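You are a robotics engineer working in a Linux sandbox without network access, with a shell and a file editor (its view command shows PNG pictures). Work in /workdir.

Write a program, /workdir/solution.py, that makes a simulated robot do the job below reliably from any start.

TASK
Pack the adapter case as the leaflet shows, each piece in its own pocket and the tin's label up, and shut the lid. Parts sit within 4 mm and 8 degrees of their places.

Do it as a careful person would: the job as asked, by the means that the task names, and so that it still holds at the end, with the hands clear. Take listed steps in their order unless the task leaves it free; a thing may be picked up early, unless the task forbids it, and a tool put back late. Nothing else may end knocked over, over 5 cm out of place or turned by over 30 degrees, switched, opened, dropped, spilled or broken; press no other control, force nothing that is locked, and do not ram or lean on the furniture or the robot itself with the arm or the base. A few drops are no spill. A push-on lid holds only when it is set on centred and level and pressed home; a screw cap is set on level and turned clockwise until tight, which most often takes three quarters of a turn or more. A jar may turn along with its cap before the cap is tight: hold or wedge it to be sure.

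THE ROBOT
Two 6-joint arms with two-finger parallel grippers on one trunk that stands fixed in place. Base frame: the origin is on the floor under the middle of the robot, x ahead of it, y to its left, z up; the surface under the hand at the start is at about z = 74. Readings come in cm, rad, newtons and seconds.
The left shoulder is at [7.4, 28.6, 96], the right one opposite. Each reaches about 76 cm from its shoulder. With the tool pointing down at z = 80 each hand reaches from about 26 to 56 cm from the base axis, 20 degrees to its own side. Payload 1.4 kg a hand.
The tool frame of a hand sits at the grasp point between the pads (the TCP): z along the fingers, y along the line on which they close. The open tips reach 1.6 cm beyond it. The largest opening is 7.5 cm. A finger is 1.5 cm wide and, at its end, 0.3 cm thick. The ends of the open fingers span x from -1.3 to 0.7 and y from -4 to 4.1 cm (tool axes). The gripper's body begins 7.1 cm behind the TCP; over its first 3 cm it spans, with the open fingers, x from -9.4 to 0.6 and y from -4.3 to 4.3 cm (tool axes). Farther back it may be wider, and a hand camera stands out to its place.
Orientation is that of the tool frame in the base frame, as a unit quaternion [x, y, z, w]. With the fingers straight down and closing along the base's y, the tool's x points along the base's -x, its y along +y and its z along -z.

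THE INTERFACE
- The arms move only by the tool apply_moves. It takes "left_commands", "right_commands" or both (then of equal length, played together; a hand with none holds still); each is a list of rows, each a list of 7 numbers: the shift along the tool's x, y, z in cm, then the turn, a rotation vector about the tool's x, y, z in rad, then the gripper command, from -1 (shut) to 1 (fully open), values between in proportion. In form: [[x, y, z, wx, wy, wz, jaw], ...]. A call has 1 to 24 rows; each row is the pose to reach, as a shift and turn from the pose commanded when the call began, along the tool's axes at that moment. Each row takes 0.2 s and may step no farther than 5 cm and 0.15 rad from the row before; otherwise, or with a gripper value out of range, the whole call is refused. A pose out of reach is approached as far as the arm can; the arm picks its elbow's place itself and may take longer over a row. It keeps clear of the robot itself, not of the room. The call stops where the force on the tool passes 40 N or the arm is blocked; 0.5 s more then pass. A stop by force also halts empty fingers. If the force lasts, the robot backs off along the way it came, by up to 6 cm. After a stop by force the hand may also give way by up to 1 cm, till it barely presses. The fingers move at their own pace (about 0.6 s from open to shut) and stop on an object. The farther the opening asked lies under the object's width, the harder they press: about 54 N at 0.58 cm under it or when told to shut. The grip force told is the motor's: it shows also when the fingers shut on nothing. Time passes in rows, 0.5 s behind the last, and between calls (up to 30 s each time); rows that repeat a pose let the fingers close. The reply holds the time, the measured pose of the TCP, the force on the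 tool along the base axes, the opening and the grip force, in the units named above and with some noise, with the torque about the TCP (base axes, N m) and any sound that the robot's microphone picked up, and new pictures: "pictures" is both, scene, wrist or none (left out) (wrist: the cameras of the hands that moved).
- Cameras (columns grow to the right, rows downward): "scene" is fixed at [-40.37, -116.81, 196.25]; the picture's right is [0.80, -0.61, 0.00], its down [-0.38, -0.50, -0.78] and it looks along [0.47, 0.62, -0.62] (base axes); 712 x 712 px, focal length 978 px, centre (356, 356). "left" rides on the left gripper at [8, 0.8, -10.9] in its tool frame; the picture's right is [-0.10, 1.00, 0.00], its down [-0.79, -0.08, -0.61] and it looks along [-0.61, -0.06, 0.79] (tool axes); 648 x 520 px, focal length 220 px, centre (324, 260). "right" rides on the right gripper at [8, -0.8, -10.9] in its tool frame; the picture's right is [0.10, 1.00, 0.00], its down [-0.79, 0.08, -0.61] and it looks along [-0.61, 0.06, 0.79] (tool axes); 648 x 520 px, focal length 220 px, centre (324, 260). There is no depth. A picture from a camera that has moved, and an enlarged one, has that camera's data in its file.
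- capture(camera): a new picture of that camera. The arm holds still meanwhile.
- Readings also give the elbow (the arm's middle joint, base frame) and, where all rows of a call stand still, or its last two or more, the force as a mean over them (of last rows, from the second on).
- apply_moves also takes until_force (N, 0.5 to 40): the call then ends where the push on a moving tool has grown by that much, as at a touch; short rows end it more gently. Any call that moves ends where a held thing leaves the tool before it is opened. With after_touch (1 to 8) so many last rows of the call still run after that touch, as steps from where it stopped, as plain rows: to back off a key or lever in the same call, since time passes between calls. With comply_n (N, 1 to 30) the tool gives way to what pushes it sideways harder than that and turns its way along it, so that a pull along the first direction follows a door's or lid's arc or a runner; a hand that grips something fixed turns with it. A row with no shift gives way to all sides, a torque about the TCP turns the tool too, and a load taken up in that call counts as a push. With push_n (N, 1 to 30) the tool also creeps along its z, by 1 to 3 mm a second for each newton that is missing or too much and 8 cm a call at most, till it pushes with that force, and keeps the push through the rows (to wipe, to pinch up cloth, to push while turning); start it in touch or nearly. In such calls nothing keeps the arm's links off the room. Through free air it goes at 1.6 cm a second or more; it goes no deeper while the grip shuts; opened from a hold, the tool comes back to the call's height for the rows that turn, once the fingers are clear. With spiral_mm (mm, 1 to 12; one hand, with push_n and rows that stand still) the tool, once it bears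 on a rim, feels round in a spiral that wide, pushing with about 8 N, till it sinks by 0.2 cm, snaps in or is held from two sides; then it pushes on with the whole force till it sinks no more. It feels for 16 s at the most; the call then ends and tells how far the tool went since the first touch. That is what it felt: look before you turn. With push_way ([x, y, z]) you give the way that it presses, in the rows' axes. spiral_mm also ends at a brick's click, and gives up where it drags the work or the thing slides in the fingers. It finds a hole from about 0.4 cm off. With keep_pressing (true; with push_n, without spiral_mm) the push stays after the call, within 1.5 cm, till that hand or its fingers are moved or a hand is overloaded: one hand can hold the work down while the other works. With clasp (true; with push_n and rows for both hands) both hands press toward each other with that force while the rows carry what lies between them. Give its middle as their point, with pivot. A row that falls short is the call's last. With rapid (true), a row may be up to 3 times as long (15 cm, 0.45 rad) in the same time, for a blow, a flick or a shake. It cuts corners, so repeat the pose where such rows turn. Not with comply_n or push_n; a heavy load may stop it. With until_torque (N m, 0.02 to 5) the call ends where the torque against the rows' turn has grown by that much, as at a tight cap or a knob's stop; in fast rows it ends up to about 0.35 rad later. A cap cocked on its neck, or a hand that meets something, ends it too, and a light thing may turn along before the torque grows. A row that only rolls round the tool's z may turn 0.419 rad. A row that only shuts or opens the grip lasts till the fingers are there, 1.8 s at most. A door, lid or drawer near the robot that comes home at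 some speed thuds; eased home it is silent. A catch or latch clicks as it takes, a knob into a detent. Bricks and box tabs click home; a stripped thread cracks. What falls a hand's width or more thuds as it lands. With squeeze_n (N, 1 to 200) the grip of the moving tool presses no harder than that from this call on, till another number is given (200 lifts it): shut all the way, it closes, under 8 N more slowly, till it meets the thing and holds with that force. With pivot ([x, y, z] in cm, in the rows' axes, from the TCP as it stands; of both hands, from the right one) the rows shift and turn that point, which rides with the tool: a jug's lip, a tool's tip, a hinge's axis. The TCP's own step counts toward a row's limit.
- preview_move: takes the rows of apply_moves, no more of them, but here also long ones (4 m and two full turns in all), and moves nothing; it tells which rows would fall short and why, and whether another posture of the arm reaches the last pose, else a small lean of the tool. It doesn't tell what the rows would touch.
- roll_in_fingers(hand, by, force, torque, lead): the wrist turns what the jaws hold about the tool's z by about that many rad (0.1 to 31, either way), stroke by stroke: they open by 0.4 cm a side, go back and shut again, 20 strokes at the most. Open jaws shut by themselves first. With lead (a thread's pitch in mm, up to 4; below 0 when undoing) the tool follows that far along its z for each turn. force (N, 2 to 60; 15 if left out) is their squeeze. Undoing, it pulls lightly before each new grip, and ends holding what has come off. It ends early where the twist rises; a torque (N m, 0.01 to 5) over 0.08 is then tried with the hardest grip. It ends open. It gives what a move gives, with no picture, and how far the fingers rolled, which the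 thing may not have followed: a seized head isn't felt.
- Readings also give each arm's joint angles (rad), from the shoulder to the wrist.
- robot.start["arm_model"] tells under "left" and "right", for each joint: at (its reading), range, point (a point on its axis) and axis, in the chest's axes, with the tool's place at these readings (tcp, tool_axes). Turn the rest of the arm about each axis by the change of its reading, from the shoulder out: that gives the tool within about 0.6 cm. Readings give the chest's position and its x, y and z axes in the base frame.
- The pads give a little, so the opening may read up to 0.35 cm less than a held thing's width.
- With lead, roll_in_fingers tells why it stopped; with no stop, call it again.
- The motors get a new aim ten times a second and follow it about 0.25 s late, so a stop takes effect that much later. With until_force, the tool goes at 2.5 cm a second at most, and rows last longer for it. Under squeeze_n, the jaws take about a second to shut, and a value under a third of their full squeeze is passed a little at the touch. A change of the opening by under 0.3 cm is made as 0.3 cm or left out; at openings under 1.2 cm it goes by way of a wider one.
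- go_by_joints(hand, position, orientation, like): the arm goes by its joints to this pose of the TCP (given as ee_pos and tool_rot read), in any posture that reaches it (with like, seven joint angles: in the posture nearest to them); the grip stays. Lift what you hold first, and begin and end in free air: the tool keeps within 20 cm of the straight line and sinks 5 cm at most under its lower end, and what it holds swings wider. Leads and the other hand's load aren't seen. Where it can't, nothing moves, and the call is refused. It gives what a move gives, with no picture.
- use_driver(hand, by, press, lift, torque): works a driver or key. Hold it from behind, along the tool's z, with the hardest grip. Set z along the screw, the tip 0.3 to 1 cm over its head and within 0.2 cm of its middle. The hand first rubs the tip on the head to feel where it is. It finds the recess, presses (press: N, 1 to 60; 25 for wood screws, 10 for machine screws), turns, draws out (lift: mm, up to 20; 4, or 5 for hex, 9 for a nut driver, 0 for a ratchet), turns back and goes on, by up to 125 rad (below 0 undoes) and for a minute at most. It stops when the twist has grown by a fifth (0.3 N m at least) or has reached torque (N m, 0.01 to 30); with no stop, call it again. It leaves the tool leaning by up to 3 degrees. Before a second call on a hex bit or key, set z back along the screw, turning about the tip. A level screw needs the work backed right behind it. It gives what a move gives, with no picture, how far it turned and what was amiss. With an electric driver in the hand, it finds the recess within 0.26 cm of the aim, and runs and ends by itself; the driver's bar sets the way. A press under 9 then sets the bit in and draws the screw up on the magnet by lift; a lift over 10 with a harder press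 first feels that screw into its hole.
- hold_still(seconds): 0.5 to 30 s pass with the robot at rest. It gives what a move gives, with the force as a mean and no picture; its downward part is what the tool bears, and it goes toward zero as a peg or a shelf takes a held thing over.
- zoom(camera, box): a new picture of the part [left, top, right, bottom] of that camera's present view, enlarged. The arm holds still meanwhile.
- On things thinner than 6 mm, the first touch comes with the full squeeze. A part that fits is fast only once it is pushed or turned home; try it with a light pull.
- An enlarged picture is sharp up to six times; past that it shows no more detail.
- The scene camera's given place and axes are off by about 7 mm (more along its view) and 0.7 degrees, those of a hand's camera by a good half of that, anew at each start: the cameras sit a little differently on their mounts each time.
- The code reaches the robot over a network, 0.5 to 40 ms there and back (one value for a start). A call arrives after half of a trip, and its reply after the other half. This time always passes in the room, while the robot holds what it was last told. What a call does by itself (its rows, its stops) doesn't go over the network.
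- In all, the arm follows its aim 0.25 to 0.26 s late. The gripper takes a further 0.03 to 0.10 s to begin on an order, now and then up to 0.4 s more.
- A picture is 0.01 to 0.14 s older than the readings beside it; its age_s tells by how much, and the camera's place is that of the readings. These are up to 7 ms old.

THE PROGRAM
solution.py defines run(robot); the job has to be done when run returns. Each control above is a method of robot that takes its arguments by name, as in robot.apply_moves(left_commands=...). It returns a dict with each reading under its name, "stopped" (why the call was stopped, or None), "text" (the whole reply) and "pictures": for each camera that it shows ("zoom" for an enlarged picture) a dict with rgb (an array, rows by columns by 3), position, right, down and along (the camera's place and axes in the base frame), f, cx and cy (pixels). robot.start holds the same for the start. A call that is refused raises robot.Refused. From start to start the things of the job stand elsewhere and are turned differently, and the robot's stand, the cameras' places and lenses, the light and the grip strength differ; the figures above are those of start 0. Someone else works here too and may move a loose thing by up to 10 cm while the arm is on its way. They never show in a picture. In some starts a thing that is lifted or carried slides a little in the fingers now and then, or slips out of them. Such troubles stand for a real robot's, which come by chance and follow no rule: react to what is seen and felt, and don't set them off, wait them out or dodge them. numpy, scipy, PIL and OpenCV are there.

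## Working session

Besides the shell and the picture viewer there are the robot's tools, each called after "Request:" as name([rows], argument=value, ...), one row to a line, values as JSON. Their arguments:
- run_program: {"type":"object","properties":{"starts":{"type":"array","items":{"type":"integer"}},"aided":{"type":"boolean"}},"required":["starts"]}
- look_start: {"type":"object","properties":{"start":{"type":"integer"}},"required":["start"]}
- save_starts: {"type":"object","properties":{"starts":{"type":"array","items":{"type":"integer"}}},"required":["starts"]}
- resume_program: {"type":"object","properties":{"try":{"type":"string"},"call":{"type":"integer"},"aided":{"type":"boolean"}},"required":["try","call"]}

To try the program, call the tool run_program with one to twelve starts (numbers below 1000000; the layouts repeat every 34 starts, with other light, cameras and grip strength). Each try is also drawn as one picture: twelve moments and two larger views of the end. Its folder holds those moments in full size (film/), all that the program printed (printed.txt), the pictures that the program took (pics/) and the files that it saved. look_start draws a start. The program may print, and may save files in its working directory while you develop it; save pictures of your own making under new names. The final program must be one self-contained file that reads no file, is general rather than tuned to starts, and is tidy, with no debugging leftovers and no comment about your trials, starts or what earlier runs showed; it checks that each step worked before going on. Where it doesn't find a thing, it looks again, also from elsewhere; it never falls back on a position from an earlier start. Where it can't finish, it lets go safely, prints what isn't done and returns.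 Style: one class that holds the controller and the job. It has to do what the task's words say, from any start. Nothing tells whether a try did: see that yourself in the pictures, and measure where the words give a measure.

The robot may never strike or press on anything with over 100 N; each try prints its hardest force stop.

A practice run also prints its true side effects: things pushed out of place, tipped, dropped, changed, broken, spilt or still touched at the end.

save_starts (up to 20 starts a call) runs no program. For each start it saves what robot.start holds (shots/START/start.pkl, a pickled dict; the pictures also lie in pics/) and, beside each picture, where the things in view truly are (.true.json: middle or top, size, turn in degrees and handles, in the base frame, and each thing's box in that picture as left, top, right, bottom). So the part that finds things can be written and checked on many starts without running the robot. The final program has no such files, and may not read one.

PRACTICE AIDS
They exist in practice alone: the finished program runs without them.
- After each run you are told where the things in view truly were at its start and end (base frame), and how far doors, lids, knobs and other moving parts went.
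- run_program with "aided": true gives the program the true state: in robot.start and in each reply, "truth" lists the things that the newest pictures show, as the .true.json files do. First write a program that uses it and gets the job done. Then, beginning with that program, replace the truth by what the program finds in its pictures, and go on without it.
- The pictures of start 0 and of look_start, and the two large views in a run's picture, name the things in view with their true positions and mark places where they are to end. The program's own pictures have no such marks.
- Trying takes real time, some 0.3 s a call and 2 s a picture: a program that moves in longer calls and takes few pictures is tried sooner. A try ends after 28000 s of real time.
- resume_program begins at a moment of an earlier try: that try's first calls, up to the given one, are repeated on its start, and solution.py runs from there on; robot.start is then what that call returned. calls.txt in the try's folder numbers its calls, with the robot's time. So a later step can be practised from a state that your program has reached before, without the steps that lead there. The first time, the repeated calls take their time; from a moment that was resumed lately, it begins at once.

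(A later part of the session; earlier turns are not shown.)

```bash
cd /workdir/dev/src; cat f_pieces.py g_survey.py h_plan.py
```

```text
    # ---- Finding the leaflet and the pieces ----

    def find_leaflet(self, views):
        """The leaflet's board, known by the line where its white foot meets the green mat."""
        def pattern(local):
            along, behind = abs(local[..., 0]), local[..., 1]
            weights = np.where((along < 21) & (behind > 0), 1.0, -1.0) * (abs(behind) < 2) * (along < 24)
            return np.dstack([weights, -weights])

        plans = sum(self.flatten(view, ('white', 'green'), 0, True) for view in views)
        plans[BENCH[..., 0] < 42] = 0
        spot = slide(plans / (plans.sum(-1, keepdims=True) + 0.3), pattern, 24, np.radians(np.arange(-135, -44, 1.5)))
        if spot.score > 0.3:
            self.leaflet = spot.pose @ turn(0, -LEAFLET_LEAN)

    @staticmethod
    def probes(piece):
        """Points that show a piece's colour and points just beyond it, seen from +x +z."""
        top, ring = np.array([0, 0, piece.half]), circle(12)
        if piece.colour == 'white':
            return ring * (piece.radius - 0.35) + top, np.vstack([ring * (piece.radius + 0.45), ring * (piece.radius - 1.15)]) + top
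        if piece.colour == 'orange':
            return ring * (piece.radius - 0.7) + top, ring * (piece.radius + 0.3) + top
        front, around = ring[[-2, -1, 0, 1, 2]] * (piece.radius - 0.15), ring * (piece.radius + 0.5)
        inside = [front + level * top for level in (-0.8, 0, 0.8)] + [ring[3:10] * (piece.radius - 0.2) + top]
        return np.vstack(inside), np.vstack([around[np.r_[-3:4]] - top, around[3:10] + top])

    def likeness(self, view, sight, piece, middles, axis):
        """How well the view shows the piece at each of these middles, and how much it could tell there."""
        camera = self.camera(view)
        from_base, colour = inv(camera), view.maps[piece.colour]
        inside, outside = self.probes(piece)
        toward = camera[:3, 3] - middles
        pixels = self.project(view, from_base, middles + [0, 0, axis[2] * piece.half])
        weight = sample(sight, pixels) * (view.f / 14 / norm(toward, axis=1)).clip(0, 1.5) ** 2
        size = max(int(2.2 * piece.radius * view.f / norm(toward, axis=1).min()), 3)
        near = (weight > 0) & (sample(cv2.blur(colour, (size, size)), pixels) > 0.03)
        ends = np.where((toward[near] @ axis)[:, None] < 0, -axis, axis)
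        turned = np.swapaxes(frame_along(ends, toward[near]), 1, 2)

        def share(image, points):
            where = self.project(view, from_base, middles[near, None] + points @ turned)
            shown = sample(sight, where)
            return (sample(image, where) * shown).sum(1) / (shown.sum(1) + 0.5), shown.mean(1)

        score = np.zeros(len(middles))
        own, shown = share(colour, inside)
        score[near] = own * (0.75 + 0.25 * share(view.maps['green'], outside)[0]) - share(colour, outside)[0]
        weight[near] *= shown**2
        return score, weight

    @staticmethod
    def postures(piece):
        """The ways a piece can rest on a level surface, standing first. A lying one has its y axis level."""
        lying = shift(0, 0, min(piece.girth, piece.radius + 0.25)) @ turn(2, np.radians(np.arange(0, 180, 22.5))) @ turn(1, np.pi / 2)
        return [shift(0, 0, piece.half)] + list(lying) * int(piece.half > 0.7 * piece.radius)

    def spot_piece(self, views, piece, posture, around=None, reach=0.0, on_foam=False):
        """The place that looks most like the piece resting there in this posture, with a score."""
        cell = 0.3 if around is None else min(0.3, reach / 15)
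        low, high = ((15, -54), (80, 60)) if around is None else (around[:2] - reach, around[:2] + reach)
        axes = *map(np.arange, low, high, (cell, cell)), [TABLE + on_foam * FOAM + posture[2, 3]]
        grid = np.stack(np.meshgrid(*axes, indexing='ij'), -1)[:, :, 0]
        middles = grid.reshape(-1, 3)
        beside = box_gap(middles, self.case(), *CASE_ROOM)
        free = beside < 0 if on_foam else beside > piece.radius - 0.7
        for other in self.pieces:
            if other is not piece and self.place_of(other) is not None:
                apart = norm(middles[:, :2] - self.place_of(other)[:2, 3], axis=1)
                free &= apart > other.radius + max(piece.radius - 0.7, 0.6)
        sharp, wide, total = np.zeros((3,) + grid.shape[:2])
        for view in views:
            score, weight = (part.reshape(total.shape) for part in
                             self.likeness(view, self.open_sight(view), piece, middles, posture[:3, 2]))
            sharp += weight * score
            wide += weight * cv2.dilate(score, np.ones((3, 3)))
            total += weight
        scores = np.where(free.reshape(total.shape), (wide + 0.2 * sharp) / (1.2 * total + 0.15), -1)
        at = np.unravel_index(scores.argmax(), scores.shape)
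        return Record(score=scores[at], pose=shift(grid[at] - posture[:3, 3]) @ posture)

    @staticmethod
    def piece_outline(piece, eye, sunk=0.0):
        """The rims and flanks of a piece that show from eye, but for its sunk foot and an adapter's hexagon."""
        parts, out = [], circle(40)
        for (radius, z), (next_radius, next_z) in zip(piece.section, np.roll(piece.section, -1, 0)):
            if 0 < radius < piece.radius + 0.25:
                every = 1 if radius > 0.5 else 3
                parts.append(edge(None, out[::every] * radius + [0, 0, z], out[::every]))
                if radius == next_radius and abs(next_z - z) > 0.7 and norm(eye[:2]) > radius:
                    for side in (-1, 1):
                        angle = np.arctan2(eye[1], eye[0]) + side * np.arccos(radius / norm(eye[:2]))
                        normal = turn(2, angle)[:3, 0]
                        heights = np.arange(min(z, next_z) + 0.1, max(z, next_z), 0.2)
                        parts.append(edge(None, normal * (radius + 0.002) + np.outer(heights, [0, 0, 1]), normal, [0, 0, 1]))
        points, outward, tangent = joined(parts)
        rays = points[:, None] + unit(eye - points)[:, None] * np.r_[0.03, 0.08, 0.15:6:0.2][:, None]
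        shown = ~within_section(rays, piece.section).any(1) & (points[:, 2] + piece.half > sunk - 0.2)
        return [edge(None, points[shown], outward[shown], tangent[shown])]

    def fit_piece(self, view, piece, guess, spread, sunk=0.0):
        """A piece's exact pose in the camera's frame, within about spread of guess, with a score."""
        def outline(eye):
            return self.piece_outline(piece, eye, sunk)

        sight = self.open_sight(view, lid=False)
        found = self.hunt(view, guess, outline, np.array(spread), sight)
        found.pose = self.fit_outline(view, found.pose, outline, (0.05, 0.035), np.array(spread), sight).pose
        return found

    def sight_piece(self, view, piece, pose):
        """Look for a loose piece at or near pose, also in other postures, and note how it rests."""
        camera = self.camera(view)

        def fit(guess):
            leeway = (0.008, 0.008) if guess[2, 2] > 0.999 else (0.05, 0.05) if guess[2, 2] > 0.5 else (0.15, 0.03)
            return self.fit_piece(view, piece, inv(camera) @ guess, (0.35, 0.35, 0.3, *leeway, 1e-4))

        fits, postures = [fit(pose)], self.postures(piece)
        for group in (postures[:1], postures[1:]):
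            spots = [self.spot_piece([view], piece, posture, pose[:3, 3], 2.5, self.in_case(pose)) for posture in group]
            fits += [fit(spot.pose) for spot in spots if spot.score > 0.15]
            best = max(fits, key=lambda found: found.score)
            if best.score > SURE:
                break
        if best.score < LIKELY:
            return False
        piece.pose = camera @ best.pose
        return True

    def sight_held(self, view, sunk=0.0):
        """Note how the piece sits in the hand; it may have slid or swung between the fingers."""
        held, mount = view.arm.held, self.mount(view.arm)
        best = Record(score=LIKELY - 0.1, pose=None)
        for slid, swung in ((0.15, 0.02), (0.45, 0.12), (0.8, 0.4))[:2 if sunk > 0 else 3]:
            fit = self.fit_piece(view, held.piece, inv(mount) @ held.pose, (slid, 0.05, slid, 0.004, swung, 1e-4), sunk)
            if fit.score > best.score + 0.1:
                best = fit
            if best.score > SURE:
                break
        if best.pose is not None:
            held.pose = mount @ best.pose
        return best.pose is not None
    # ---- Looking round ----

    @staticmethod
    def bench_points():
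        """Points over the part of the bench where a piece might be."""
        points = BENCH[::5, ::5].reshape(-1, 3) + [0, 0, 2]
        return points[(abs(points[:, 0] - 47) < 30) & (abs(points[:, 1] - 3) < 54)]

    def in_sight(self, cameras, points):
        """How well each camera pose shows each point: 0 outside a wide view or behind the lid."""
        x, y, z = np.moveaxis(apply(inv(cameras), points), -1, 0)
        shown = (abs(x) < 1.3 * z) & (y > -1.08 * z) & (y < -0.12 * z)
        lid, (low, high) = inv(self.lid()), np.array(LID_BOX) + [[-1], [1]]
        start, end = apply(lid, cameras[..., None, :3, 3]), apply(lid, points)
        bounds = np.sort([(bound - start) / (end - start + 1e-9) for bound in (low, high)], 0)
        behind = np.maximum(bounds[0].max(-1), 0) < np.minimum(bounds[1].min(-1), 0.95)
        return (shown & ~behind) * ramp(np.sqrt(x * x + y * y + z * z), 70, 30)

    def look_toward(self, arms, points, earlier=()):
        """Take a wide view from the high pose that shows the points best, unlike the earlier views."""
        grid = np.meshgrid(np.arange(24, 72, 5), np.arange(-48, 54, 6), np.radians(np.arange(-150, 151, 30)),
                           np.radians([-15, 0, 15, 30]))
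        x, y, yaw, tilt = (axis.ravel() for axis in grid)
        poses = shift(np.c_[x, y, 0 * x + 96]) @ pointing_down(yaw, tilt)
        points = points[::len(points) // 150 + 1]
        options = []
        for arm in arms:
            q = self.solve(arm, poses)
            ok = within_limits(q) & ((x < 52) | (self.leaflet is not None))
            merit = self.in_sight(poses[ok] @ self.mount(arm), points).mean(-1)
            for view in earlier:
                if view.arm is arm:
                    merit *= 0.3 + 0.7 * ramp(norm(q[ok] - view.q, axis=1), 0, 1.3)
            options += [(merit[i], arm, q[ok][i]) for i in np.argsort(-merit)[:40] if merit[i] > 0.01]
        for _, arm, q in sorted(options, key=lambda option: -option[0]):
            if self.clearance(arm, q, arm.opening, alone=True) > 2 and self.engage(arm, self.frames(arm, q)[-1]):
                return self.look_wide(arm)
        return None

    def look_over_case(self, arms, earlier=()):
        return self.look_toward(arms, apply(self.case(), np.c_[POCKETS[:, :2], [FOAM] * len(POCKETS)]), earlier)

    def find_case_again(self, arm):
        """Look at the case from above, and if need be from elsewhere, in case it was moved."""
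        views = []
        for arms in ([arm], [arm], self.arms, self.arms):
            view = self.look_over_case(arms, views)
            if view:
                if self.sight_case(view) is not None:
                    return True
                views.append(view)
        return False

    def survey(self):
        """Look over the bench with both hands, calibrate them on the case and find everything."""
        views = []
        for arm in self.arms:
            self.park(arm)
        for arm in self.arms:
            for x, y, yaw, tilt in ((34, 36, 10, 0), (46, 26, -10, 30), (47, 7, -30, 22), (33, 6, -10, 0)):
                pose = shift(x, -y * arm.side, 99) @ pointing_down(np.radians(-yaw * arm.side), np.radians(tilt))
                if self.engage(arm, pose):
                    views.append(self.look_wide(arm))
            self.sight_fingertips([view for view in views if view.arm is arm])
        useful = [view for view in sorted(views, key=lambda view: -self.spot_case(view).score)
                  if self.sight_case(view) is not None]
        if not self.case_known:
            return False
        self.find_leaflet(views)
        for arm in self.arms[::-1]:
            for _ in range(4):
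                view = arm.case_views < 3 and self.look_over_case([arm], useful)
                if view:
                    self.sight_case(view)
                    useful.append(view)
                    views.append(view)
        self.find_leaflet(views)
        for piece in self.pieces:
            spot = self.spot_piece(views, piece, self.postures(piece)[0])
            piece.pose = spot.pose if spot.score > 0.45 else None
        hidden = self.bench_points()
        for view in views:
            hidden = hidden[self.in_sight(self.camera(view), hidden) < 0.5]
        for piece in self.pieces:
            if piece.pose is None:
                self.search(piece, hidden[norm(hidden - self.lid()[:3, 3], axis=1) < 20])
        return True

    def search(self, piece, likely):
        """Look for a piece round the likely points, then all over the bench."""
        views = []
        for hidden, tries in ((likely, 4), (self.bench_points(), 9)):
            for _ in range(tries):
                view = len(hidden) and self.look_toward(self.arms, hidden, views)
                if not view:
                    break
                self.sight_case(view)
                if self.pick_out(view, piece):
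                    return True
                views.append(view)
                hidden = hidden[self.in_sight(self.camera(view), hidden) < 0.5]
        return False

    def pick_out(self, view, piece):
        """Take a closer look at the places of a wide view that are most like the piece."""
        spots = [self.spot_piece([view], piece, posture, on_foam=on_foam)
                 for posture in self.postures(piece) for on_foam in (False, True)]
        for _ in range(3):
            spot = max(spots, key=lambda other: other.score)
            if spot.score < 0.2:
                break
            if self.sight_piece(self.look_at(view.arm, spot.pose[:3, 3], piece.radius + 3), piece, spot.pose):
                return True
            for other in spots:
                other.score *= norm((other.pose - spot.pose)[:3, 3]) > 2
        return False

    # ---- Planning ----

    def pocket_pose(self, piece, foot=None):
        """The pose, in the case's frame, of a piece in its pocket or with its foot at some height over it."""
        x, y, _, floor = POCKETS[piece.pocket]
        return shift(x, y, (floor if foot is None else foot) + piece.half)

    def ring_round(self, piece):
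        """The ring that a hub goes into; None for the other pieces."""
        return next((other for other in self.pieces if other.pocket == piece.pocket and other.radius > piece.radius), None)

    def mouth(self, piece):
        """The height of the rim that a piece has to pass: the foam's, or for a hub its ring's."""
        ring = self.ring_round(piece)
        return POCKETS[piece.pocket, 3] + 2 * ring.half if ring else FOAM

    def release_height(self, piece, grips):
        """For each grip, how low the foot of a piece can be held in its pocket with the fingertips still clear."""
        tips = apply(grips, [(-0.7, 0, FINGERTIP), (0.7, 0, FINGERTIP)])[..., 2].min(-1) + piece.half
        return np.clip(max(self.mouth(piece), RIM - 0.15) + 0.35 - tips, POCKETS[piece.pocket, 3] + 0.15, self.mouth(piece) - 0.45)

    @staticmethod
    def grips(piece, lying=False):
        """Poses of the tool in a piece's frame, one for each tilt. A lying piece is taken with the very tips."""
        tilts = LYING_TILTS if lying else TILTS
        overlap = 0.5 + 0 * tilts if lying else np.minimum((0.95 - 0.7 * abs(np.sin(tilts))) / np.cos(tilts), 0.8)
        return shift(0, 0, piece.waist) @ pointing_down(0 * tilts, tilts) @ shift(np.outer(overlap - FINGERTIP, [0, 0, 1]))

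    def span(self, piece, pose):
        """How far the fingers are opened to go round a piece at pose; in the case there is less room."""
        return min(2 * piece.radius + 0.7 if self.in_case(pose) else 2 * piece.girth + 1.5, MAX_OPENING)

    def stances(self, arm, piece, pose, grips, opening, lifts):
        """For each grip the best tool pose round the axis of the piece at pose, and its merit (-inf: none).

        The hand has to be clear and within reach there and when raised by each of the lifts. Once the
        piece is in the hand, a little less room will do than was planned with.
        """
        grace = 0.0 if arm.held is None else 1.0
        tools = pose @ turn(2, SPINS) @ grips[:, None]
        room, spare = np.where(abs(tools[..., 2, 1]) < 0.05 + abs(pose[2, 2]), 1.0, 0), np.full(tools.shape[:2], 0.25)
        for lift in lifts:
            q = self.solve(arm, shift(0, 0, lift) @ tools)
            spare = np.minimum(spare, np.minimum(q - JOINT_LOW, JOINT_HIGH - q).min(-1) + 0.04 * grace)
        for lift in lifts:
            ok = (spare > 0) & (room > 0)
            q = self.solve(arm, shift(0, 0, lift) @ tools[ok])
            free = self.clearance(arm, q, opening, skip=piece, alone=True, surfaces=False)
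            room[ok] = np.minimum(room[ok], free + 0.15 * grace)
        eyes = (tools @ self.mount(arm))[..., None, :3, 3]
        sight = self.lid_gap(eyes + (pose[:3, 3] - eyes) * np.linspace(0, 0.8, 8)[:, None], self.lid()).min(-1)
        twist = abs(self.solve(arm, tools)[..., 4:] - [np.pi / 2, 0]).sum(-1)
        merit = np.where((spare > 0) & (room > 0) & (sight > 0.5),
                         2 * np.sqrt(abs(room)) + 4 * spare + 0.2 * sight.clip(0, 3) - 0.2 * twist, -np.inf)
        return merit.max(1), tools[np.arange(len(grips)), merit.argmax(1)]

    def at_bench(self, arm, piece, pose, grips):
        return self.stances(arm, piece, pose, grips, self.span(piece, pose), (0, STAND_OFF / 2, STAND_OFF))

    def at_pocket(self, arm, piece, grips):
        lowered = shift(np.outer(self.release_height(piece, grips) - self.mouth(piece), [0, 0, 1])) @ grips
        pose = self.case() @ self.pocket_pose(piece, self.mouth(piece))
        return self.stances(arm, piece, pose, lowered, 2 * piece.radius + 0.5, (0, STAND_OFF / 2, STAND_OFF))

    def resting_places(self, piece, near):
        """Poses on free parts of the bench from which a piece can be taken to its pocket, the nearest first."""
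        points = np.array([(x, y, TABLE + piece.half) for x in range(26, 56, 5) for y in range(-35, 36, 5)], float)
        room = box_gap(points, self.case(), CASE_ROOM[0], (11.5, 17, 12))
        for other in self.pieces:
            if other is not piece and other.pose is not None:
                room = np.minimum(room, piece_gap(points, other.pose, other))
        points = points[room > piece.radius + 2.5]
        grips, angle = self.grips(piece), self.lid_angle
        self.lid_angle = LID_OPEN
        places = np.array([self.at_pocket(arm, piece, grips)[0] for arm in self.arms])
        self.lid_angle = angle
        for spot in shift(points[np.argsort(norm(points - near, axis=1))]):
            if np.isinf(places).all() or any(np.isfinite(self.at_bench(arm, piece, spot, grips)[0] + place).any()
                                             for arm, place in zip(self.arms, places) if np.isfinite(place).any()):
                yield spot

    def plan_pick(self, piece, direct=True):
        """The arm and tool pose to take a piece with, bound for its pocket or else for a better place."""
        lying = piece.pose[2, 2] < 0.5
        grips = self.grips(piece, lying)
        poses = [piece.pose] + [piece.pose @ turn(1, np.pi)] * int(lying and piece.colour != 'dark')
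        options = [(arm, pose) for arm in self.arms for pose in poses]
        merit, tools = map(np.array, zip(*(self.at_bench(arm, piece, pose, grips) for arm, pose in options)))
        merit -= 1.2 * np.arccos(-grips[:, 2, 2])
        if np.isinf(merit).all():
            return None
        total = merit + [self.at_pocket(arm, piece, grips)[0] if direct else [-np.inf] for arm, _ in options]
        if np.isinf(total).all():
            for spot in self.resting_places(piece, piece.pose[:3, 3]):
                total = merit + [self.at_bench(arm, piece, spot, grips)[0] for arm, _ in options]
                if np.isfinite(total).any():
                    break
            else:
                return None
        index, grip = np.unravel_index(total.argmax(), total.shape)
        return Record(arm=options[index][0], pose=options[index][1], tool=tools[index, grip])
```

```bash
cd /workdir/dev/src; cat i_act.py j_job.py z_tail.py
```

```text
    # ---- Picking and placing ----

    def pick(self, piece, plan):
        """Take a piece up. False if it is not in the hand afterwards."""
        arm, piece.pose = plan.arm, plan.pose
        self.set_opening(arm, self.span(piece, piece.pose))
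        if not self.engage(arm, shift(0, 0, STAND_OFF) @ plan.tool):
            return False
        raised = STAND_OFF
        for _ in range(5):
            expected = piece.pose
            if not self.sight_piece(self.look_at(arm, expected[:3, 3], piece.radius + 3), piece, expected):
                piece.pose, piece.last_seen = None, expected[:3, 3]
                break
            moved, lean = (piece.pose - plan.pose)[:3, 3], np.cross(plan.pose[:3, 2], piece.pose[:3, 2])
            if norm(moved) > 1.3 or norm(lean) > 0.12:
                break
            goal = shift(moved) @ plan.tool
            off = (goal - self.tool(arm))[:3, 3]
            if raised == 0 and norm(off) < 0.2:
                return self.grasp(arm, piece)
            if raised and norm(off[:2]) > 0.3 and not self.glide(arm, shift(0, 0, raised) @ goal):
                break
            raised = 0
            if not self.steer(arm, goal, 0.08):
                break
        self.rise(arm, STAND_OFF - raised + 1)
        return False

    def grasp(self, arm, piece):
        """Shut the fingers on the piece between them and lift it."""
        self.set_opening(arm, 0, squeeze_n=SQUEEZE)
        if abs(arm.opening - 2 * piece.radius + 0.1) > 0.45:
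            self.set_opening(arm, self.span(piece, piece.pose))
            self.rise(arm)
            return False
        pose = inv(self.tool(arm)) @ piece.pose
        pose[:3, :3] = frame_along(unit(pose[:3, 2] * [1, 0, 1]), [0, 1, 0]) @ turn(2, np.pi / 2)[:3, :3]
        pose[1, 3] = 0
        arm.held, piece.pose = Record(piece=piece, pose=pose), None
        return self.rise(arm) and self.check_hold(arm)

    def check_hold(self, arm):
        """Look closely at the piece in the hand. False if it doesn't show there."""
        if arm.held and not self.sight_held(self.look_at(arm, (self.tool(arm) @ arm.held.pose)[:3, 3], arm.held.piece.girth + 1.5)):
            self.set_opening(arm, 0)
            return False
        return arm.held is not None

    def place(self, arm):
        """Put the piece in the hand into its pocket. False if it is not seated afterwards."""
        piece = arm.held.piece
        merit, tools = self.at_pocket(arm, piece, inv(arm.held.pose)[None])
        if np.isinf(merit[0]):
            return self.set_down(arm)
        above = shift(0, 0, STAND_OFF) @ tools[0]
        if not self.engage(arm, above):
            return False
        drift = np.zeros(3)
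        for _ in range(4):
            seen = self.hover(arm, drift)
            if not seen:
                break
            hovering, mouth, low = arm.aim, self.mouth(piece), self.release_height(piece, inv(arm.held.pose))
            self.wiggle(arm, NARROW_CIRCLES, seen.off + drift, seen.foot - low + 0.4)
            seen = self.sight_over_pocket(arm, blind=True)
            if seen and low + 0.2 < seen.foot < mouth - 0.08 and norm(seen.off) < 0.25:
                self.wiggle(arm, NARROW_CIRCLES, seen.off * (seen.foot > mouth - 0.35), 0.4)
                seen = self.sight_over_pocket(arm, blind=True)
            if not seen:
                break
            if seen.foot < mouth - 0.35 and norm(seen.off) < 0.4:
                return self.release(arm)
            drift = np.clip(drift + 0.5 * seen.off, -0.15, 0.15)
            self.wiggle(arm, WIDE_CIRCLES, (hovering - arm.aim)[:3, 3] + 0.5 * seen.off)
        self.rise(arm, above[2, 3] - self.tool(arm)[2, 3])
        return False

    def hover(self, arm, drift):
        """Centre the piece in the hand just above its pocket, allowing for a drift on the way down.

        Gives the last sighting, or None if the piece or the case turns out to be far from where it was.
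        """
        if not arm.held:
            return None
        grip, height = arm.held.pose, self.mouth(arm.held.piece) + HOVER
        for tolerance in (0.12, 0.12, 0.12, 0.16, 0.2, 0.25, 0.3):
            seen = self.sight_over_pocket(arm)
            if not seen or norm(seen.off) > 1.5 or norm(to_vector(inv(grip) @ arm.held.pose) * [1, 1, 1, 8, 8, 0]) > 0.7:
                break
            move = seen.off + drift + [0, 0, height - seen.foot]
            if norm(move) > 0.9 or norm(seen.lean) > 0.035:
                middle = (self.tool(arm) @ arm.held.pose)[:3, 3]
                self.glide(arm, to_pose(np.r_[middle + move + [0, 0, 0.35], seen.lean]) @ shift(-middle) @ self.tool(arm))
                self.wiggle(arm, WIDE_CIRCLES)
            elif norm(move[:2]) > tolerance or move[2] > HOVER - 0.1:
                self.wiggle(arm, WIDE_CIRCLES, move)
            else:
                return seen
        return None

    def sight_over_pocket(self, arm, blind=False):
        """The height of the held piece's foot, and the shift (off) and turn (lean) that line it up with its pocket.

        None if the piece doesn't show, or the case; but blind makes do with where the case was seen before.
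        """
        if not arm.held:
            return None
        piece = arm.held.piece
        view = self.look_at(arm, (self.case() @ self.pocket_pose(piece))[:3, 3], 7.5)
        case = self.sight_case(view)
        if case is None and not blind:
            return None
        case = self.case() if case is None else self.camera(view) @ case
        mouth = case @ self.pocket_pose(piece, self.mouth(piece))
        if not (self.sight_held(view, -(inv(mouth) @ self.tool(arm) @ arm.held.pose)[2, 3]) or self.check_hold(arm)):
            return None
        pose = self.tool(arm) @ arm.held.pose
        x, y, z = (inv(mouth) @ pose @ shift(0, 0, -piece.half))[:3, 3]
        return Record(foot=self.mouth(piece) + piece.half + z, off=-case[:3, :2] @ [x, y], lean=np.cross(pose[:3, 2], case[:3, 2]))

    def release(self, arm):
        """Let the piece go in its pocket, rise and see whether it sits there."""
        piece, arm.held = arm.held.piece, None
        piece.seat = self.pocket_pose(piece)
        widths = np.minimum(2 * piece.radius + np.array([1.2, 0.8, 0.5]), MAX_OPENING)
        fitting = (width for width in widths if self.clearance(arm, arm.q, width, skip=piece, surfaces=False) > 0.1)
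        self.set_opening(arm, next(fitting, widths[-1]))
        self.rise(arm)
        if self.sits_home(self.look_at(arm, self.place_of(piece)[:3, 3], 7.5), piece, 0.3):
            return True
        return self.inspect([piece])

    def sits_home(self, view, piece, tolerance):
        """Whether the view shows the piece upright in its pocket, within tolerance of its place."""
        case = self.sight_case(view)
        seat = (inv(self.camera(view)) @ self.case() if case is None else case) @ piece.seat
        depth = self.mouth(piece) - POCKETS[piece.pocket, 3]
        fit = max((self.fit_piece(view, piece, seat @ shift(0, 0, up), (0.1, 0.1, 0.3, lean, lean, 1e-4), depth - up)
                   for up, lean in ((0, 0.02), (0.7, 0.1))), key=lambda found: found.score)
        off = inv(seat) @ fit.pose
        return (fit.score > LIKELY and norm(off[:2, 3]) < tolerance and -2 * tolerance < off[2, 3] < tolerance
                and off[2, 2] > np.cos(np.radians(6)))

    def inspect(self, pieces):
        """Look at packed pieces from above, and from elsewhere if in doubt. What is not home counts as loose again."""
        views = []
        for _ in range(3):
            view = pieces and self.look_toward(self.arms, np.array([self.place_of(piece)[:3, 3] for piece in pieces]), views)
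            if view:
                views.append(view)
                self.sight_case(view)
                pieces = [piece for piece in pieces
                          if not self.sits_home(self.look_at(view.arm, self.place_of(piece)[:3, 3], 5.0), piece, 0.38)]
        for piece in pieces:
            piece.last_seen, piece.seat = self.place_of(piece)[:3, 3], None
        return not pieces

    def set_down(self, arm):
        """Stand the piece in the hand on a free spot from which it can be taken to its pocket."""
        piece = arm.held.piece
        for spot in self.resting_places(piece, self.tool(arm)[:3, 3]):
            merit, tools = self.at_bench(arm, piece, spot, inv(arm.held.pose)[None])
            if np.isinf(merit[0]):
                continue
            grip = arm.held.pose
            if not (self.engage(arm, shift(0, 0, STAND_OFF) @ tools[0]) and self.check_hold(arm)):
                return False
            self.glide(arm, shift(0, 0, -0.3) @ tools[0] @ grip @ inv(arm.held.pose), 0.5)
            piece.pose, arm.held = spot, None
            self.set_opening(arm, self.span(piece, spot))
            return self.rise(arm)
        return False

    # ---- The lid ----

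    def lid_path(self, angles, along, leans, tilt, flip):
        """Tool poses that lead the lid through these angles, with the open fingers astride its free edge.

        The tool leans toward the hinge as the lid does, within the bounds leans, and sideways by tilt.
        It begins with the edge midway between the fingers. Then the outer finger pushes the lid
        as long as that is needed to shut it; otherwise the inner one bears it.
        """
        length, thickness = -LID_BOX[0][1], LID_BOX[1][2]
        lean = np.clip(np.pi / 2 - angles, *leans)
        askew = lean + angles - np.pi / 2
        depth = 1.5 + thickness * np.sin(askew).clip(0)
        play = MAX_OPENING - thickness * np.cos(askew) - (1.5 - thickness * np.sin(askew)) * np.tan(-askew).clip(0)
        pushing = (angles[-1] < angles[0]) * ramp(angles, *np.radians([45, 70]))
        slack = play.clip(0) * (0.5 + (pushing - 0.5) * ramp(abs(angles - angles[0]), 0, 0.3))
        rim = (shift(HINGE) @ turn(0, -angles) @ [along, -length, 0, 1])[:, :3]
        return (self.case() @ shift(rim) @ turn(0, lean) @ turn(1, np.pi) @ shift(np.c_[0 * slack, MAX_OPENING / 2 - slack, depth])
                @ turn(1, tilt) @ turn(2, flip) @ shift(0, 0, -FINGERTIP))

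    def plan_lid(self, angles):
        """The hold on the lid's edge that can follow it farthest through these angles."""
        bounds = [np.radians([low, high]) for low in (-15, 5, 20, 35, 45) for high in (-15, -5, 5, 20, 35, 50) if low <= high]
        best = Record(merit=0, tools=[])
        for arm, along, leans, tilt, flip in product(self.arms, (-9.3, -3.9, 3.9, 9.3), bounds, (0, -0.4, 0.4, -0.7, 0.7), (0, np.pi)):
            tools = self.lid_path(angles, along, leans, tilt, flip)
            q = self.solve(arm, tools @ shift(np.outer([0, -4], [0, 0, 1]))[:, None])
            spare = np.minimum(q - JOINT_LOW, JOINT_HIGH - q).min((0, 2))
            count = np.argmin(np.r_[spare > 0, False])
            bonus = 5 * spare[:count].min(initial=0.3) - 0.05 * abs(along) - abs(tilt) - leans[0]
            if count and count + bonus > best.merit:
                points, radii = self.balls(arm, q[0, :count], MAX_OPENING)
                lids = self.lid(angles[:count])
                ok = (np.maximum(box_gap(points, lids, *LID_BOX), -box_gap(points, lids, *LID_HOLLOW)) - radii).min(-1) > -0.3
                ok &= self.clearance(arm, q[0, :count], MAX_OPENING, lid=False, alone=True) > 0
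                count = np.argmin(np.r_[ok, False])
                if count and count + bonus > best.merit:
                    best = Record(arm=arm, tools=tools[:count], merit=count + bonus)
        return best

    def swing_lid(self, goal):
        """Guide the lid toward an angle. Shutting, it rests on one finger, which is drawn out at the end."""
        angles = np.linspace(self.lid_angle, goal, int(abs(goal - self.lid_angle) / 0.06) + 2)
        plan = self.plan_lid(angles)
        if len(plan.tools) < np.sum(abs(angles - goal) > np.radians(11 if goal else 50)):
            return False
        arm = plan.arm
        self.set_opening(arm, MAX_OPENING)
        case = self.case()
        if not self.engage(arm, plan.tools[0] @ shift(0, 0, -4)):
            return False
        self.sight_case(self.look_wide(arm))
        if norm(self.case() - case) > 1 or not self.glide(arm, plan.tools[0]):
            return False
        self.clicked = False
        self.follow(arm, [arm.q, *self.solve(arm, plan.tools)], 1.2)
        self.glide(arm, self.tool(arm) @ shift(0, 0, -4), 0.4)
        self.lid_angle = goal
        self.look_at_lid(arm)
        return abs(self.lid_angle - goal) < np.radians(14)

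    def look_at_lid(self, arm):
        view = self.look_toward([arm], apply(self.lid(), corners(*LID_BOX)))
        if view:
            self.sight_lid(view)

    def press_lid(self):
        """Press on the lid, near its free edge, till the catch takes."""
        point = apply(self.lid(), [(0, LID_BOX[0][1] + 2.5, LID_BOX[1][2] + 1)])[0]
        tools = (shift(point) @ pointing_down(SPINS[:, None], TILTS[:5]) @ shift(0, 0, -FINGERTIP)).reshape(-1, 4, 4)
        for _, arm, tool in sorted(product([0], self.arms, tools), key=lambda option: option[2][2, 2] + 0.01 * option[1].side * point[1]):
            q = self.solve(arm, shift([(0, 0, -4), (0, 0, STAND_OFF)]) @ tool)
            if within_limits(q).all() and (self.clearance(arm, q, 0, lid=False, alone=True) > 0).all():
                self.set_opening(arm, 0)
                if self.engage(arm, shift(0, 0, STAND_OFF) @ tool) and self.glide(arm, tool):
                    self.send(arm, [arm.aim] * 16, push_n=12)
                    arm.aim = arm_frames(arm.side, arm.q)[-1]
                    self.glide(arm, shift(0, 0, STAND_OFF) @ tool)
                return self.look_at_lid(arm)

    def fetch_from_behind_lid(self, piece):
        """Raise the lid off a piece that it overhangs, move the piece away and open the lid again."""
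        if self.swing_lid(LID_UPRIGHT):
            plan = self.plan_pick(piece, direct=False)
            if plan and self.pick(piece, plan):
                self.set_down(plan.arm)
        return not any(arm.held for arm in self.arms) and self.swing_lid(LID_OPEN)

    # ---- The job ----

    def pack(self, piece):
        """Get one piece into its pocket, from whatever state the last step left it in."""
        for _ in range(12):
            holder = next((arm for arm in self.arms if arm.held), None)
            if piece.seat is not None:
                return True
            if holder:
                if not self.place(holder) and holder.held:
                    self.find_case_again(holder)
            elif piece.pose is None:
                points = self.bench_points()
                near = points[:0] if piece.last_seen is None else points[norm((points - piece.last_seen)[:, :2], axis=1) < 14]
                if not self.search(piece, near):
                    return False
            elif plan := self.plan_pick(piece):
                self.pick(piece, plan)
            elif self.in_case(piece.pose) or not self.fetch_from_behind_lid(piece):
                return False
        return piece.seat is not None

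    def shut_lid(self):
        """Shut the lid. It counts as shut once it is seen to be down and its catch was heard or pressed home."""
        for _ in range(4):
            if self.lid_angle > np.radians(14):
                if not self.swing_lid(0):
                    self.find_case_again(self.arms[0])
                    continue
            if not self.clicked or self.lid_angle > np.radians(3):
                self.press_lid()
            if self.lid_angle <= np.radians(3):
                return True
        return False

    def let_go(self):
        """Stand down whatever is still in a hand."""
        for arm in self.arms:
            for _ in range(3):
                if arm.held:
                    self.set_down(arm)

    def unpacked(self):
        return [piece for piece in self.pieces if piece.seat is None]

    def do_job(self):
        """Pack the pieces in the leaflet's order, check them all and shut the lid."""
        if not self.survey():
            return False
        for _ in range(3):
            for piece in self.unpacked():
                ring = self.ring_round(piece)
                if (ring is None or ring.seat is not None) and not self.pack(piece):
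                    self.let_go()
            if not self.unpacked() and self.inspect([piece for piece in self.pieces if piece.colour != 'white']):
                return self.shut_lid()
        return False

    def run(self):
        try:
            done = self.do_job()
        except self.robot.Refused as refusal:
            print('The robot refused a call:', refusal)
            done = False
        self.let_go()
        for arm in self.arms:
            self.park(arm)
        if not done:
            print('Not done:', ', '.join([f'{piece.name} not packed' for piece in self.unpacked()] + ['lid not shut']))


def run(robot):
    Packer(robot).run()
```

Request:
run_program(starts=[2,19,12], aided=true)

```text
start 2: the program ran to its end; ended at 810 s after 461 calls; force stops 0; side effects: none; picture: runs/021_start2/film.png
truly, at the start (base frame, cm): adapter case middle [34.0, 3.5, 75.3], turned -175.0 degrees; large pilot ring middle [46.0, 19.4, 75.1], turned 94.0 degrees; large drive hub middle [31.6, 35.9, 76.1], turned -14.0 degrees; small pilot ring middle [56.3, 6.9, 75.1], turned -45.0 degrees; small drive hub middle [27.0, 21.0, 75.9], turned -81.0 degrees; red injector sleeve middle [30.3, -26.5, 75.6], turned -51.0 degrees; yellow injector sleeve middle [57.9, -8.1, 75.6], turned 111.0 degrees; purple injector sleeve middle [51.5, -27.9, 75.6], turned 68.0 degrees; blue injector sleeve middle [32.9, -34.2, 75.6], turned -81.0 degrees; brass adapter middle [43.7, -24.3, 76.1], turned 174.0 degrees; brass adapter middle [40.6, -18.1, 76.1], turned -128.0 degrees; seal tin middle [37.8, 17.3, 75.3], turned -105.0 degrees; blue square plug middle [29.0, 62.3, 74.8], turned 180.0 degrees; yellow square plug middle [24.0, 62.3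, 74.8], turned 180.0 degrees; red square plug middle [34.0, 62.3, 74.8], turned 180.0 degrees; green square plug middle [39.0, 62.3, 74.8], turned 180.0 degrees
truly, at the end (base frame, cm): adapter case middle [34.0, 3.5, 75.3], turned -175.0 degrees; large pilot ring middle [41.0, 1.2, 76.1], turned 71.0 degrees; large drive hub middle [41.0, 1.3, 77.1], turned -29.0 degrees; small pilot ring middle [40.5, 7.9, 76.1], turned -55.0 degrees; small drive hub middle [40.5, 8.0, 76.9], turned 53.0 degrees; yellow injector sleeve middle [32.5, -0.2, 76.4], turned 90.0 degrees; seal tin middle [26.4, 6.2, 76.3], turned 170.0 degrees; yellow square plug middle [24.0, 62.3, 74.8], turned 180.0 degrees; blue square plug middle [29.0, 62.3, 74.8], turned 180.0 degrees; red square plug middle [34.0, 62.3, 74.8], turned 180.0 degrees; green square plug middle [39.0, 62.3, 74.8], turned 180.0 degrees; o-ring carton middle [36.5, -64.5, 74.8], turned -96.0 degrees; brown mailer left inner wall middle [33.0, -76.9, 74.1], turned to -0.0 degrees (shut 90.0, open 0.0)
truly, parts that move: adapter case lid turns from 0 (shut) to 105 (open) degrees: 105 at the start, -0 to 105 on the way, -0 at the end; brown mailer left inner wall turns from 90 (shut) to 0 (open) degrees: -0 at the start, -0 to -0 on the way, -0 at the end

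start 19: the program ran to its end; ended at 626 s after 337 calls; force stops 0; side effects: none; picture: runs/021_start19/film.png
truly, at the start (base frame, cm): adapter case middle [34.9, -2.5, 75.3], turned 72.0 degrees; large pilot ring middle [25.2, 27.1, 75.1], turned -13.0 degrees; large drive hub middle [46.2, 31.1, 76.1], turned 81.0 degrees; small pilot ring middle [51.8, -11.3, 75.1], turned 173.0 degrees; small drive hub middle [36.8, 27.1, 75.9], turned -165.0 degrees; red injector sleeve middle [46.1, -43.3, 75.6], turned 83.0 degrees; yellow injector sleeve middle [40.5, -39.9, 75.6], turned 51.0 degrees; purple injector sleeve middle [31.8, -25.5, 75.6], turned -145.0 degrees; blue injector sleeve middle [40.3, -20.4, 75.6], turned -26.0 degrees; brass adapter middle [22.6, -20.9, 76.1], turned -42.0 degrees; brass adapter middle [59.8, -6.0, 76.1], turned -28.0 degrees; seal tin middle [58.4, 9.4, 75.3], turned -18.0 degrees; blue square plug middle [29.0, 57.3, 74.8], turned 180.0 degrees; red square plug middle [34.0, 57.3, 74.8], turned 180.0 degrees; yellow square plug middle [24.0, 57.3, 74.8], turned 180.0 degrees; green square plug middle [39.0, 57.3, 74.8], turned 180.0 degrees
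truly, at the end (base frame, cm): adapter case middle [34.9, -2.5, 75.3], turned 72.0 degrees; large pilot ring middle [30.0, -8.0, 76.1], turned -39.0 degrees; large drive hub middle [30.0, -7.9, 77.1], turned 10.0 degrees; small pilot ring middle [36.3, -10.1, 76.1], turned -175.0 degrees; small drive hub middle [36.3, -10.1, 76.9], turned 147.0 degrees; brass adapter middle [38.0, -4.9, 76.9], turned -16.0 degrees; seal tin middle [40.5, 3.5, 76.3], turned -44.0 degrees; yellow square plug middle [24.0, 57.3, 74.8], turned 180.0 degrees; blue square plug middle [29.0, 57.3, 74.8], turned 180.0 degrees; red square plug middle [34.0, 57.3, 74.8], turned 180.0 degrees; green square plug middle [39.0, 57.3, 74.8], turned 180.0 degrees; o-ring carton middle [36.5, -69.5, 74.8], turned -96.0 degrees; nozzle carton middle [45.5, -69.5, 74.9], turned -82.0 degrees
truly, parts that move: adapter case lid turns from 0 (shut) to 105 (open) degrees: 105 at the start, -0 to 105 on the way, -0 at the end

start 12: the program ran to its end; ended at 1142 s after 659 calls; force stops 0; side effects: none; picture: runs/021_start12/film.png
truly, at the start (base frame, cm): adapter case middle [50.2, 4.4, 75.3], turned 92.0 degrees; large pilot ring middle [60.1, 38.4, 75.1], turned -99.0 degrees; large drive hub middle [32.6, 21.8, 76.1], turned 174.0 degrees; small pilot ring middle [50.9, 28.3, 75.1], turned -7.0 degrees; small drive hub middle [67.0, 30.7, 75.9], turned 50.0 degrees; red injector sleeve middle [55.0, -13.9, 75.6], turned -73.0 degrees; yellow injector sleeve middle [28.1, -23.4, 75.6], turned 69.0 degrees; purple injector sleeve middle [36.1, -11.8, 75.6], turned -42.0 degrees; blue injector sleeve middle [34.3, 3.0, 75.6], turned -50.0 degrees; brass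 adapter middle [49.7, -12.2, 76.1], turned -53.0 degrees; brass adapter middle [23.6, -2.6, 76.1], turned -141.0 degrees; seal tin middle [24.7, 25.6, 75.3], turned 119.0 degrees; adapter case lid middle [38.0, 3.9, 83.3], turned to 105.0 degrees (shut 0.0, open 105.0)
truly, at the end (base frame, cm): adapter case middle [50.2, 4.3, 75.3], turned 92.0 degrees; large pilot ring middle [47.3, -2.6, 76.1], turned -164.0 degrees; large drive hub middle [47.2, -2.5, 77.1], turned -131.0 degrees; small pilot ring middle [54.1, -2.3, 76.1], turned -50.0 degrees; small drive hub middle [51.0, 20.7, 75.9], turned 43.0 degrees; red injector sleeve middle [46.6, 3.0, 76.4], turned -2.0 degrees; yellow injector sleeve middle [46.5, 6.1, 76.4], turned 68.0 degrees; purple injector sleeve middle [46.4, 9.6, 76.4], turned 27.0 degrees; blue injector sleeve middle [46.3, 13.2, 76.4], turned -108.0 degrees; brass adapter middle [53.8, 3.1, 76.9], turned -36.0 degrees; brass adapter middle [53.8, 6.2, 76.9], turned -4.0 degrees; seal tin middle [53.4, 11.8, 76.3], turned -142.0 degrees; o-ring carton middle [36.5, -49.5, 74.8], turned -96.0 degrees; nozzle carton middle [45.5, -49.5, 74.9], turned -82.0 degrees; brown mailer left inner wall middle [33.0, -61.9, 74.1], turned to -0.0 degrees (shut 90.0, open 0.0); brown mailer left wall top middle [33.0, -65.0, 74.1], turned to -0.0 degrees (shut 90.0, open 0.0)
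truly, parts that move: adapter case lid turns from 0 (shut) to 105 (open) degrees: 105 at the start, 71.9 to 105 on the way, 105 at the end; brown mailer left inner wall turns from 90 (shut) to 0 (open) degrees: -0 at the start, -0 to -0 on the way, -0 at the end; brown mailer left wall top turns from 90 (shut) to 0 (open) degrees: -0 at the start, -0 to -0 on the way, -0 at the end
Not done: small hub not packed, lid not shut
```

```bash
cd /workdir; cat dev/tr.sh; dev/tr.sh 021_start2 | grep -v "^seat\|place .* True" | cut -c1-400 | tail -40
```

```text
#!/bin/bash
# compact trace
grep -v "fit_piece\|  view\|held\|grasp .* True\|release .* True\|pick .* True\|check_seat .* True\|TRUTH moved" /workdir/runs/$1*/trace.txt | sed 's/^ *//; s/servo //; s/array//; s/plan_pick //; s/lean /l/; s/foot /f/; s/  */ /g' | cut -c1-${2:-130} | uniq -c | sed 's/^ *1 //'
[-0.05 -0.22] f2.87 l0.7 sc 0.68
[-0.11 -0.13] f2.72 l1.0 sc 0.70
[0.01 0.11] f2.93 l0.9 sc 0.70
[0.06 0.02] f0.90 l0.7 sc 0.68
['blue sleeve'] ('right', 'tilt 8', ([ 32.5, -34.8, 77. ])) 0.4s
[0.45 0.3 ] f5.72 l1.1 sc 0.67
[ 0.03 -0.26] f2.59 l0.6 sc 0.70
[-0.02 0.08] f2.88 l0.7 sc 0.70
[0.01 0.01] f1.42 l0.2 sc 0.70
['first adapter'] ('right', 'tilt 8', ([ 42.8, -24.9, 78.6])) 0.2s
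[ 0.48 -0.13] f5.10 l0.8 sc 0.56
[-0.31 -0.13] f2.67 l0.8 sc 0.53
[0.14 0.15] f3.04 l0.5 sc 0.57
[-0.16 -0.08] f2.62 l0.8 sc 0.55
[ 0.04 -0.02] f2.82 l0.8 sc 0.56
[0.11 0.29] f2.30 l0.3 sc 0.54
[-0.02 -0.21] f2.88 l0.8 sc 0.55
[-0.05 -0.07] f0.97 l1.0 sc 0.49
['second adapter'] ('right', 'tilt 0', ([ 40.2, -18.9, 78.6])) 0.3s
slow route 2.7
[0.31 0.2 ] f4.74 l0.6 sc 0.59
[-0.1 -0.17] f2.95 l0.4 sc 0.56
[-0.05 0. ] f2.81 l0.5 sc 0.57
[0.13 0. ] f0.89 l1.3 sc 0.53
['tin'] ('left', 'tilt 0', ([37.5, 17.1, 76.7])) 0.4s
[ 0.23 -0.22] f5.47 l0.2 sc 0.71
[-0.17 0.02] f2.94 l0.5 sc 0.72
[0.04 0.05] f2.89 l0.5 sc 0.70
[ 0.1 -0.04] f1.55 l0.6 sc 0.71
inspect [] True 51.0s
plan_lid [] ('left', 30, 32, np.float64(30.96)) 1.6s
!! 785.9 apply_moves None ['heard: click']
sight_lid [] (None, np.float64(0.0)) 0.1s
swing_lid [] True 57.6s
clicked True
!! 801.2 apply_moves None []
sight_lid [] (None, np.float64(0.0)) 0.1s
press_lid [] None 28.4s
shut_lid [] True 86.0s
let_go [] None 0.0s
```

```bash
cd /workdir; dev/tr.sh 021_start19 | grep -v "^seat\|place .* True" | cut -c1-400 | tail -14; echo ------; dev/tr.sh 021_start12 | grep -v "^seat\|place .* True" | cut -c1-260 | head -70
```

```text
[ 0.05 -0. ] f2.82 l0.5 sc 0.66
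[ 0. -0.06] f1.66 l0.2 sc 0.65
sight_case [] False 0.2s
inspect [] True 38.1s
plan_lid [] ('right', 30, 32, np.float64(30.26)) 1.6s
!! 601.6 apply_moves None ['heard: click']
sight_lid [] (None, np.float64(0.0)) 0.0s
swing_lid [] True 42.1s
clicked True
!! 617.0 apply_moves None []
sight_lid [] (None, np.float64(0.0)) 0.1s
press_lid [] None 29.4s
shut_lid [] True 71.5s
let_go [] None 0.0s
------
      2 sight_case [] False 0.3s
survey [] True 79.1s
['large ring'] ('left', 'tilt 0', ([59.7, 37.5, 76.6])) 0.2s
pick ['large ring'] False 22.1s
['large ring'] ('left', 'tilt 8', ([61. , 38. , 76.9])) 0.1s
[0.12 0.54] f5.33 l1.1 sc 0.75
[-0.09 0.1 ] f2.83 l0.6 sc 0.76
[-0.06 0.02] f2.74 l0.5 sc 0.77
[-0.02 0.05] f1.60 l0.5 sc 0.78
['small ring'] ('left', 'tilt 22', ([50.4, 27.6, 76.5])) 0.1s
[-0.41 0.16] f5.32 l0.3 sc 0.62
sight_case [] False 0.3s
sight_over_pocket ['left'] None 1.9s
place ['left'] False 19.5s
find_case_again ['left'] True 9.0s
[-0.08 0.04] f5.69 l0.8 sc 0.63
sight_case [] False 0.3s
sight_over_pocket ['left'] None 1.7s
place ['left'] False 20.2s
find_case_again ['left'] True 11.4s
[-0.3 0.22] f5.90 l1.0 sc 0.61
sight_case [] False 0.4s
sight_over_pocket ['left'] None 1.7s
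place ['left'] False 27.0s
find_case_again ['left'] True 9.5s
[-0.5 0.34] f5.47 l1.3 sc 0.62
sight_case [] False 0.4s
sight_over_pocket ['left'] None 1.5s
place ['left'] False 22.9s
find_case_again ['left'] True 7.6s
[-0.42 1.06] f4.71 l1.2 sc 0.65
sight_case [] False 0.3s
sight_over_pocket ['left'] None 1.8s
place ['left'] False 15.2s
find_case_again ['left'] True 8.3s
[-0.86 0.64] f5.50 l2.2 sc 0.66
sight_case [] False 0.3s
sight_over_pocket ['left'] None 1.7s
place ['left'] False 26.8s
find_case_again ['left'] True 11.3s
[-1.28 0.82] f4.84 l3.1 sc 0.67
place ['left'] False 12.7s
find_case_again ['left'] True 9.2s
[-0.36 1. ] f5.18 l0.9 sc 0.64
sight_case [] False 0.4s
sight_over_pocket ['left'] None 1.5s
place ['left'] False 23.7s
find_case_again ['left'] True 9.5s
[-0.74 1.02] f4.52 l2.4 sc 0.68
sight_case [] False 0.4s
sight_over_pocket ['left'] None 1.6s
place ['left'] False 25.9s
find_case_again ['left'] True 11.8s
[-0.86 1.11] f5.60 l2.2 sc 0.63
sight_case [] False 0.3s
sight_over_pocket ['left'] None 1.4s
place ['left'] False 24.5s
find_case_again ['left'] True 10.3s
[-0.77 1.12] f5.53 l2.5 sc 0.63
sight_case [] False 0.3s
sight_over_pocket ['left'] None 1.3s
place ['left'] False 17.6s
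find_case_again ['left'] True 6.4s
set_down ['left'] True 14.7s
let_go [] None 14.7s
['large hub'] ('left', 'tilt 0', ([32.4, 21. , 78. ])) 0.2s
[-0.21 1.18] f4.14 l1.8 sc 0.62
[-0.43 0.04] f3.54 l0.8 sc 0.62
[ 0.14 -0.18] f4.27 l0.3 sc 0.61
[-0.04 0.01] f3.63 l0.4 sc 0.62
```

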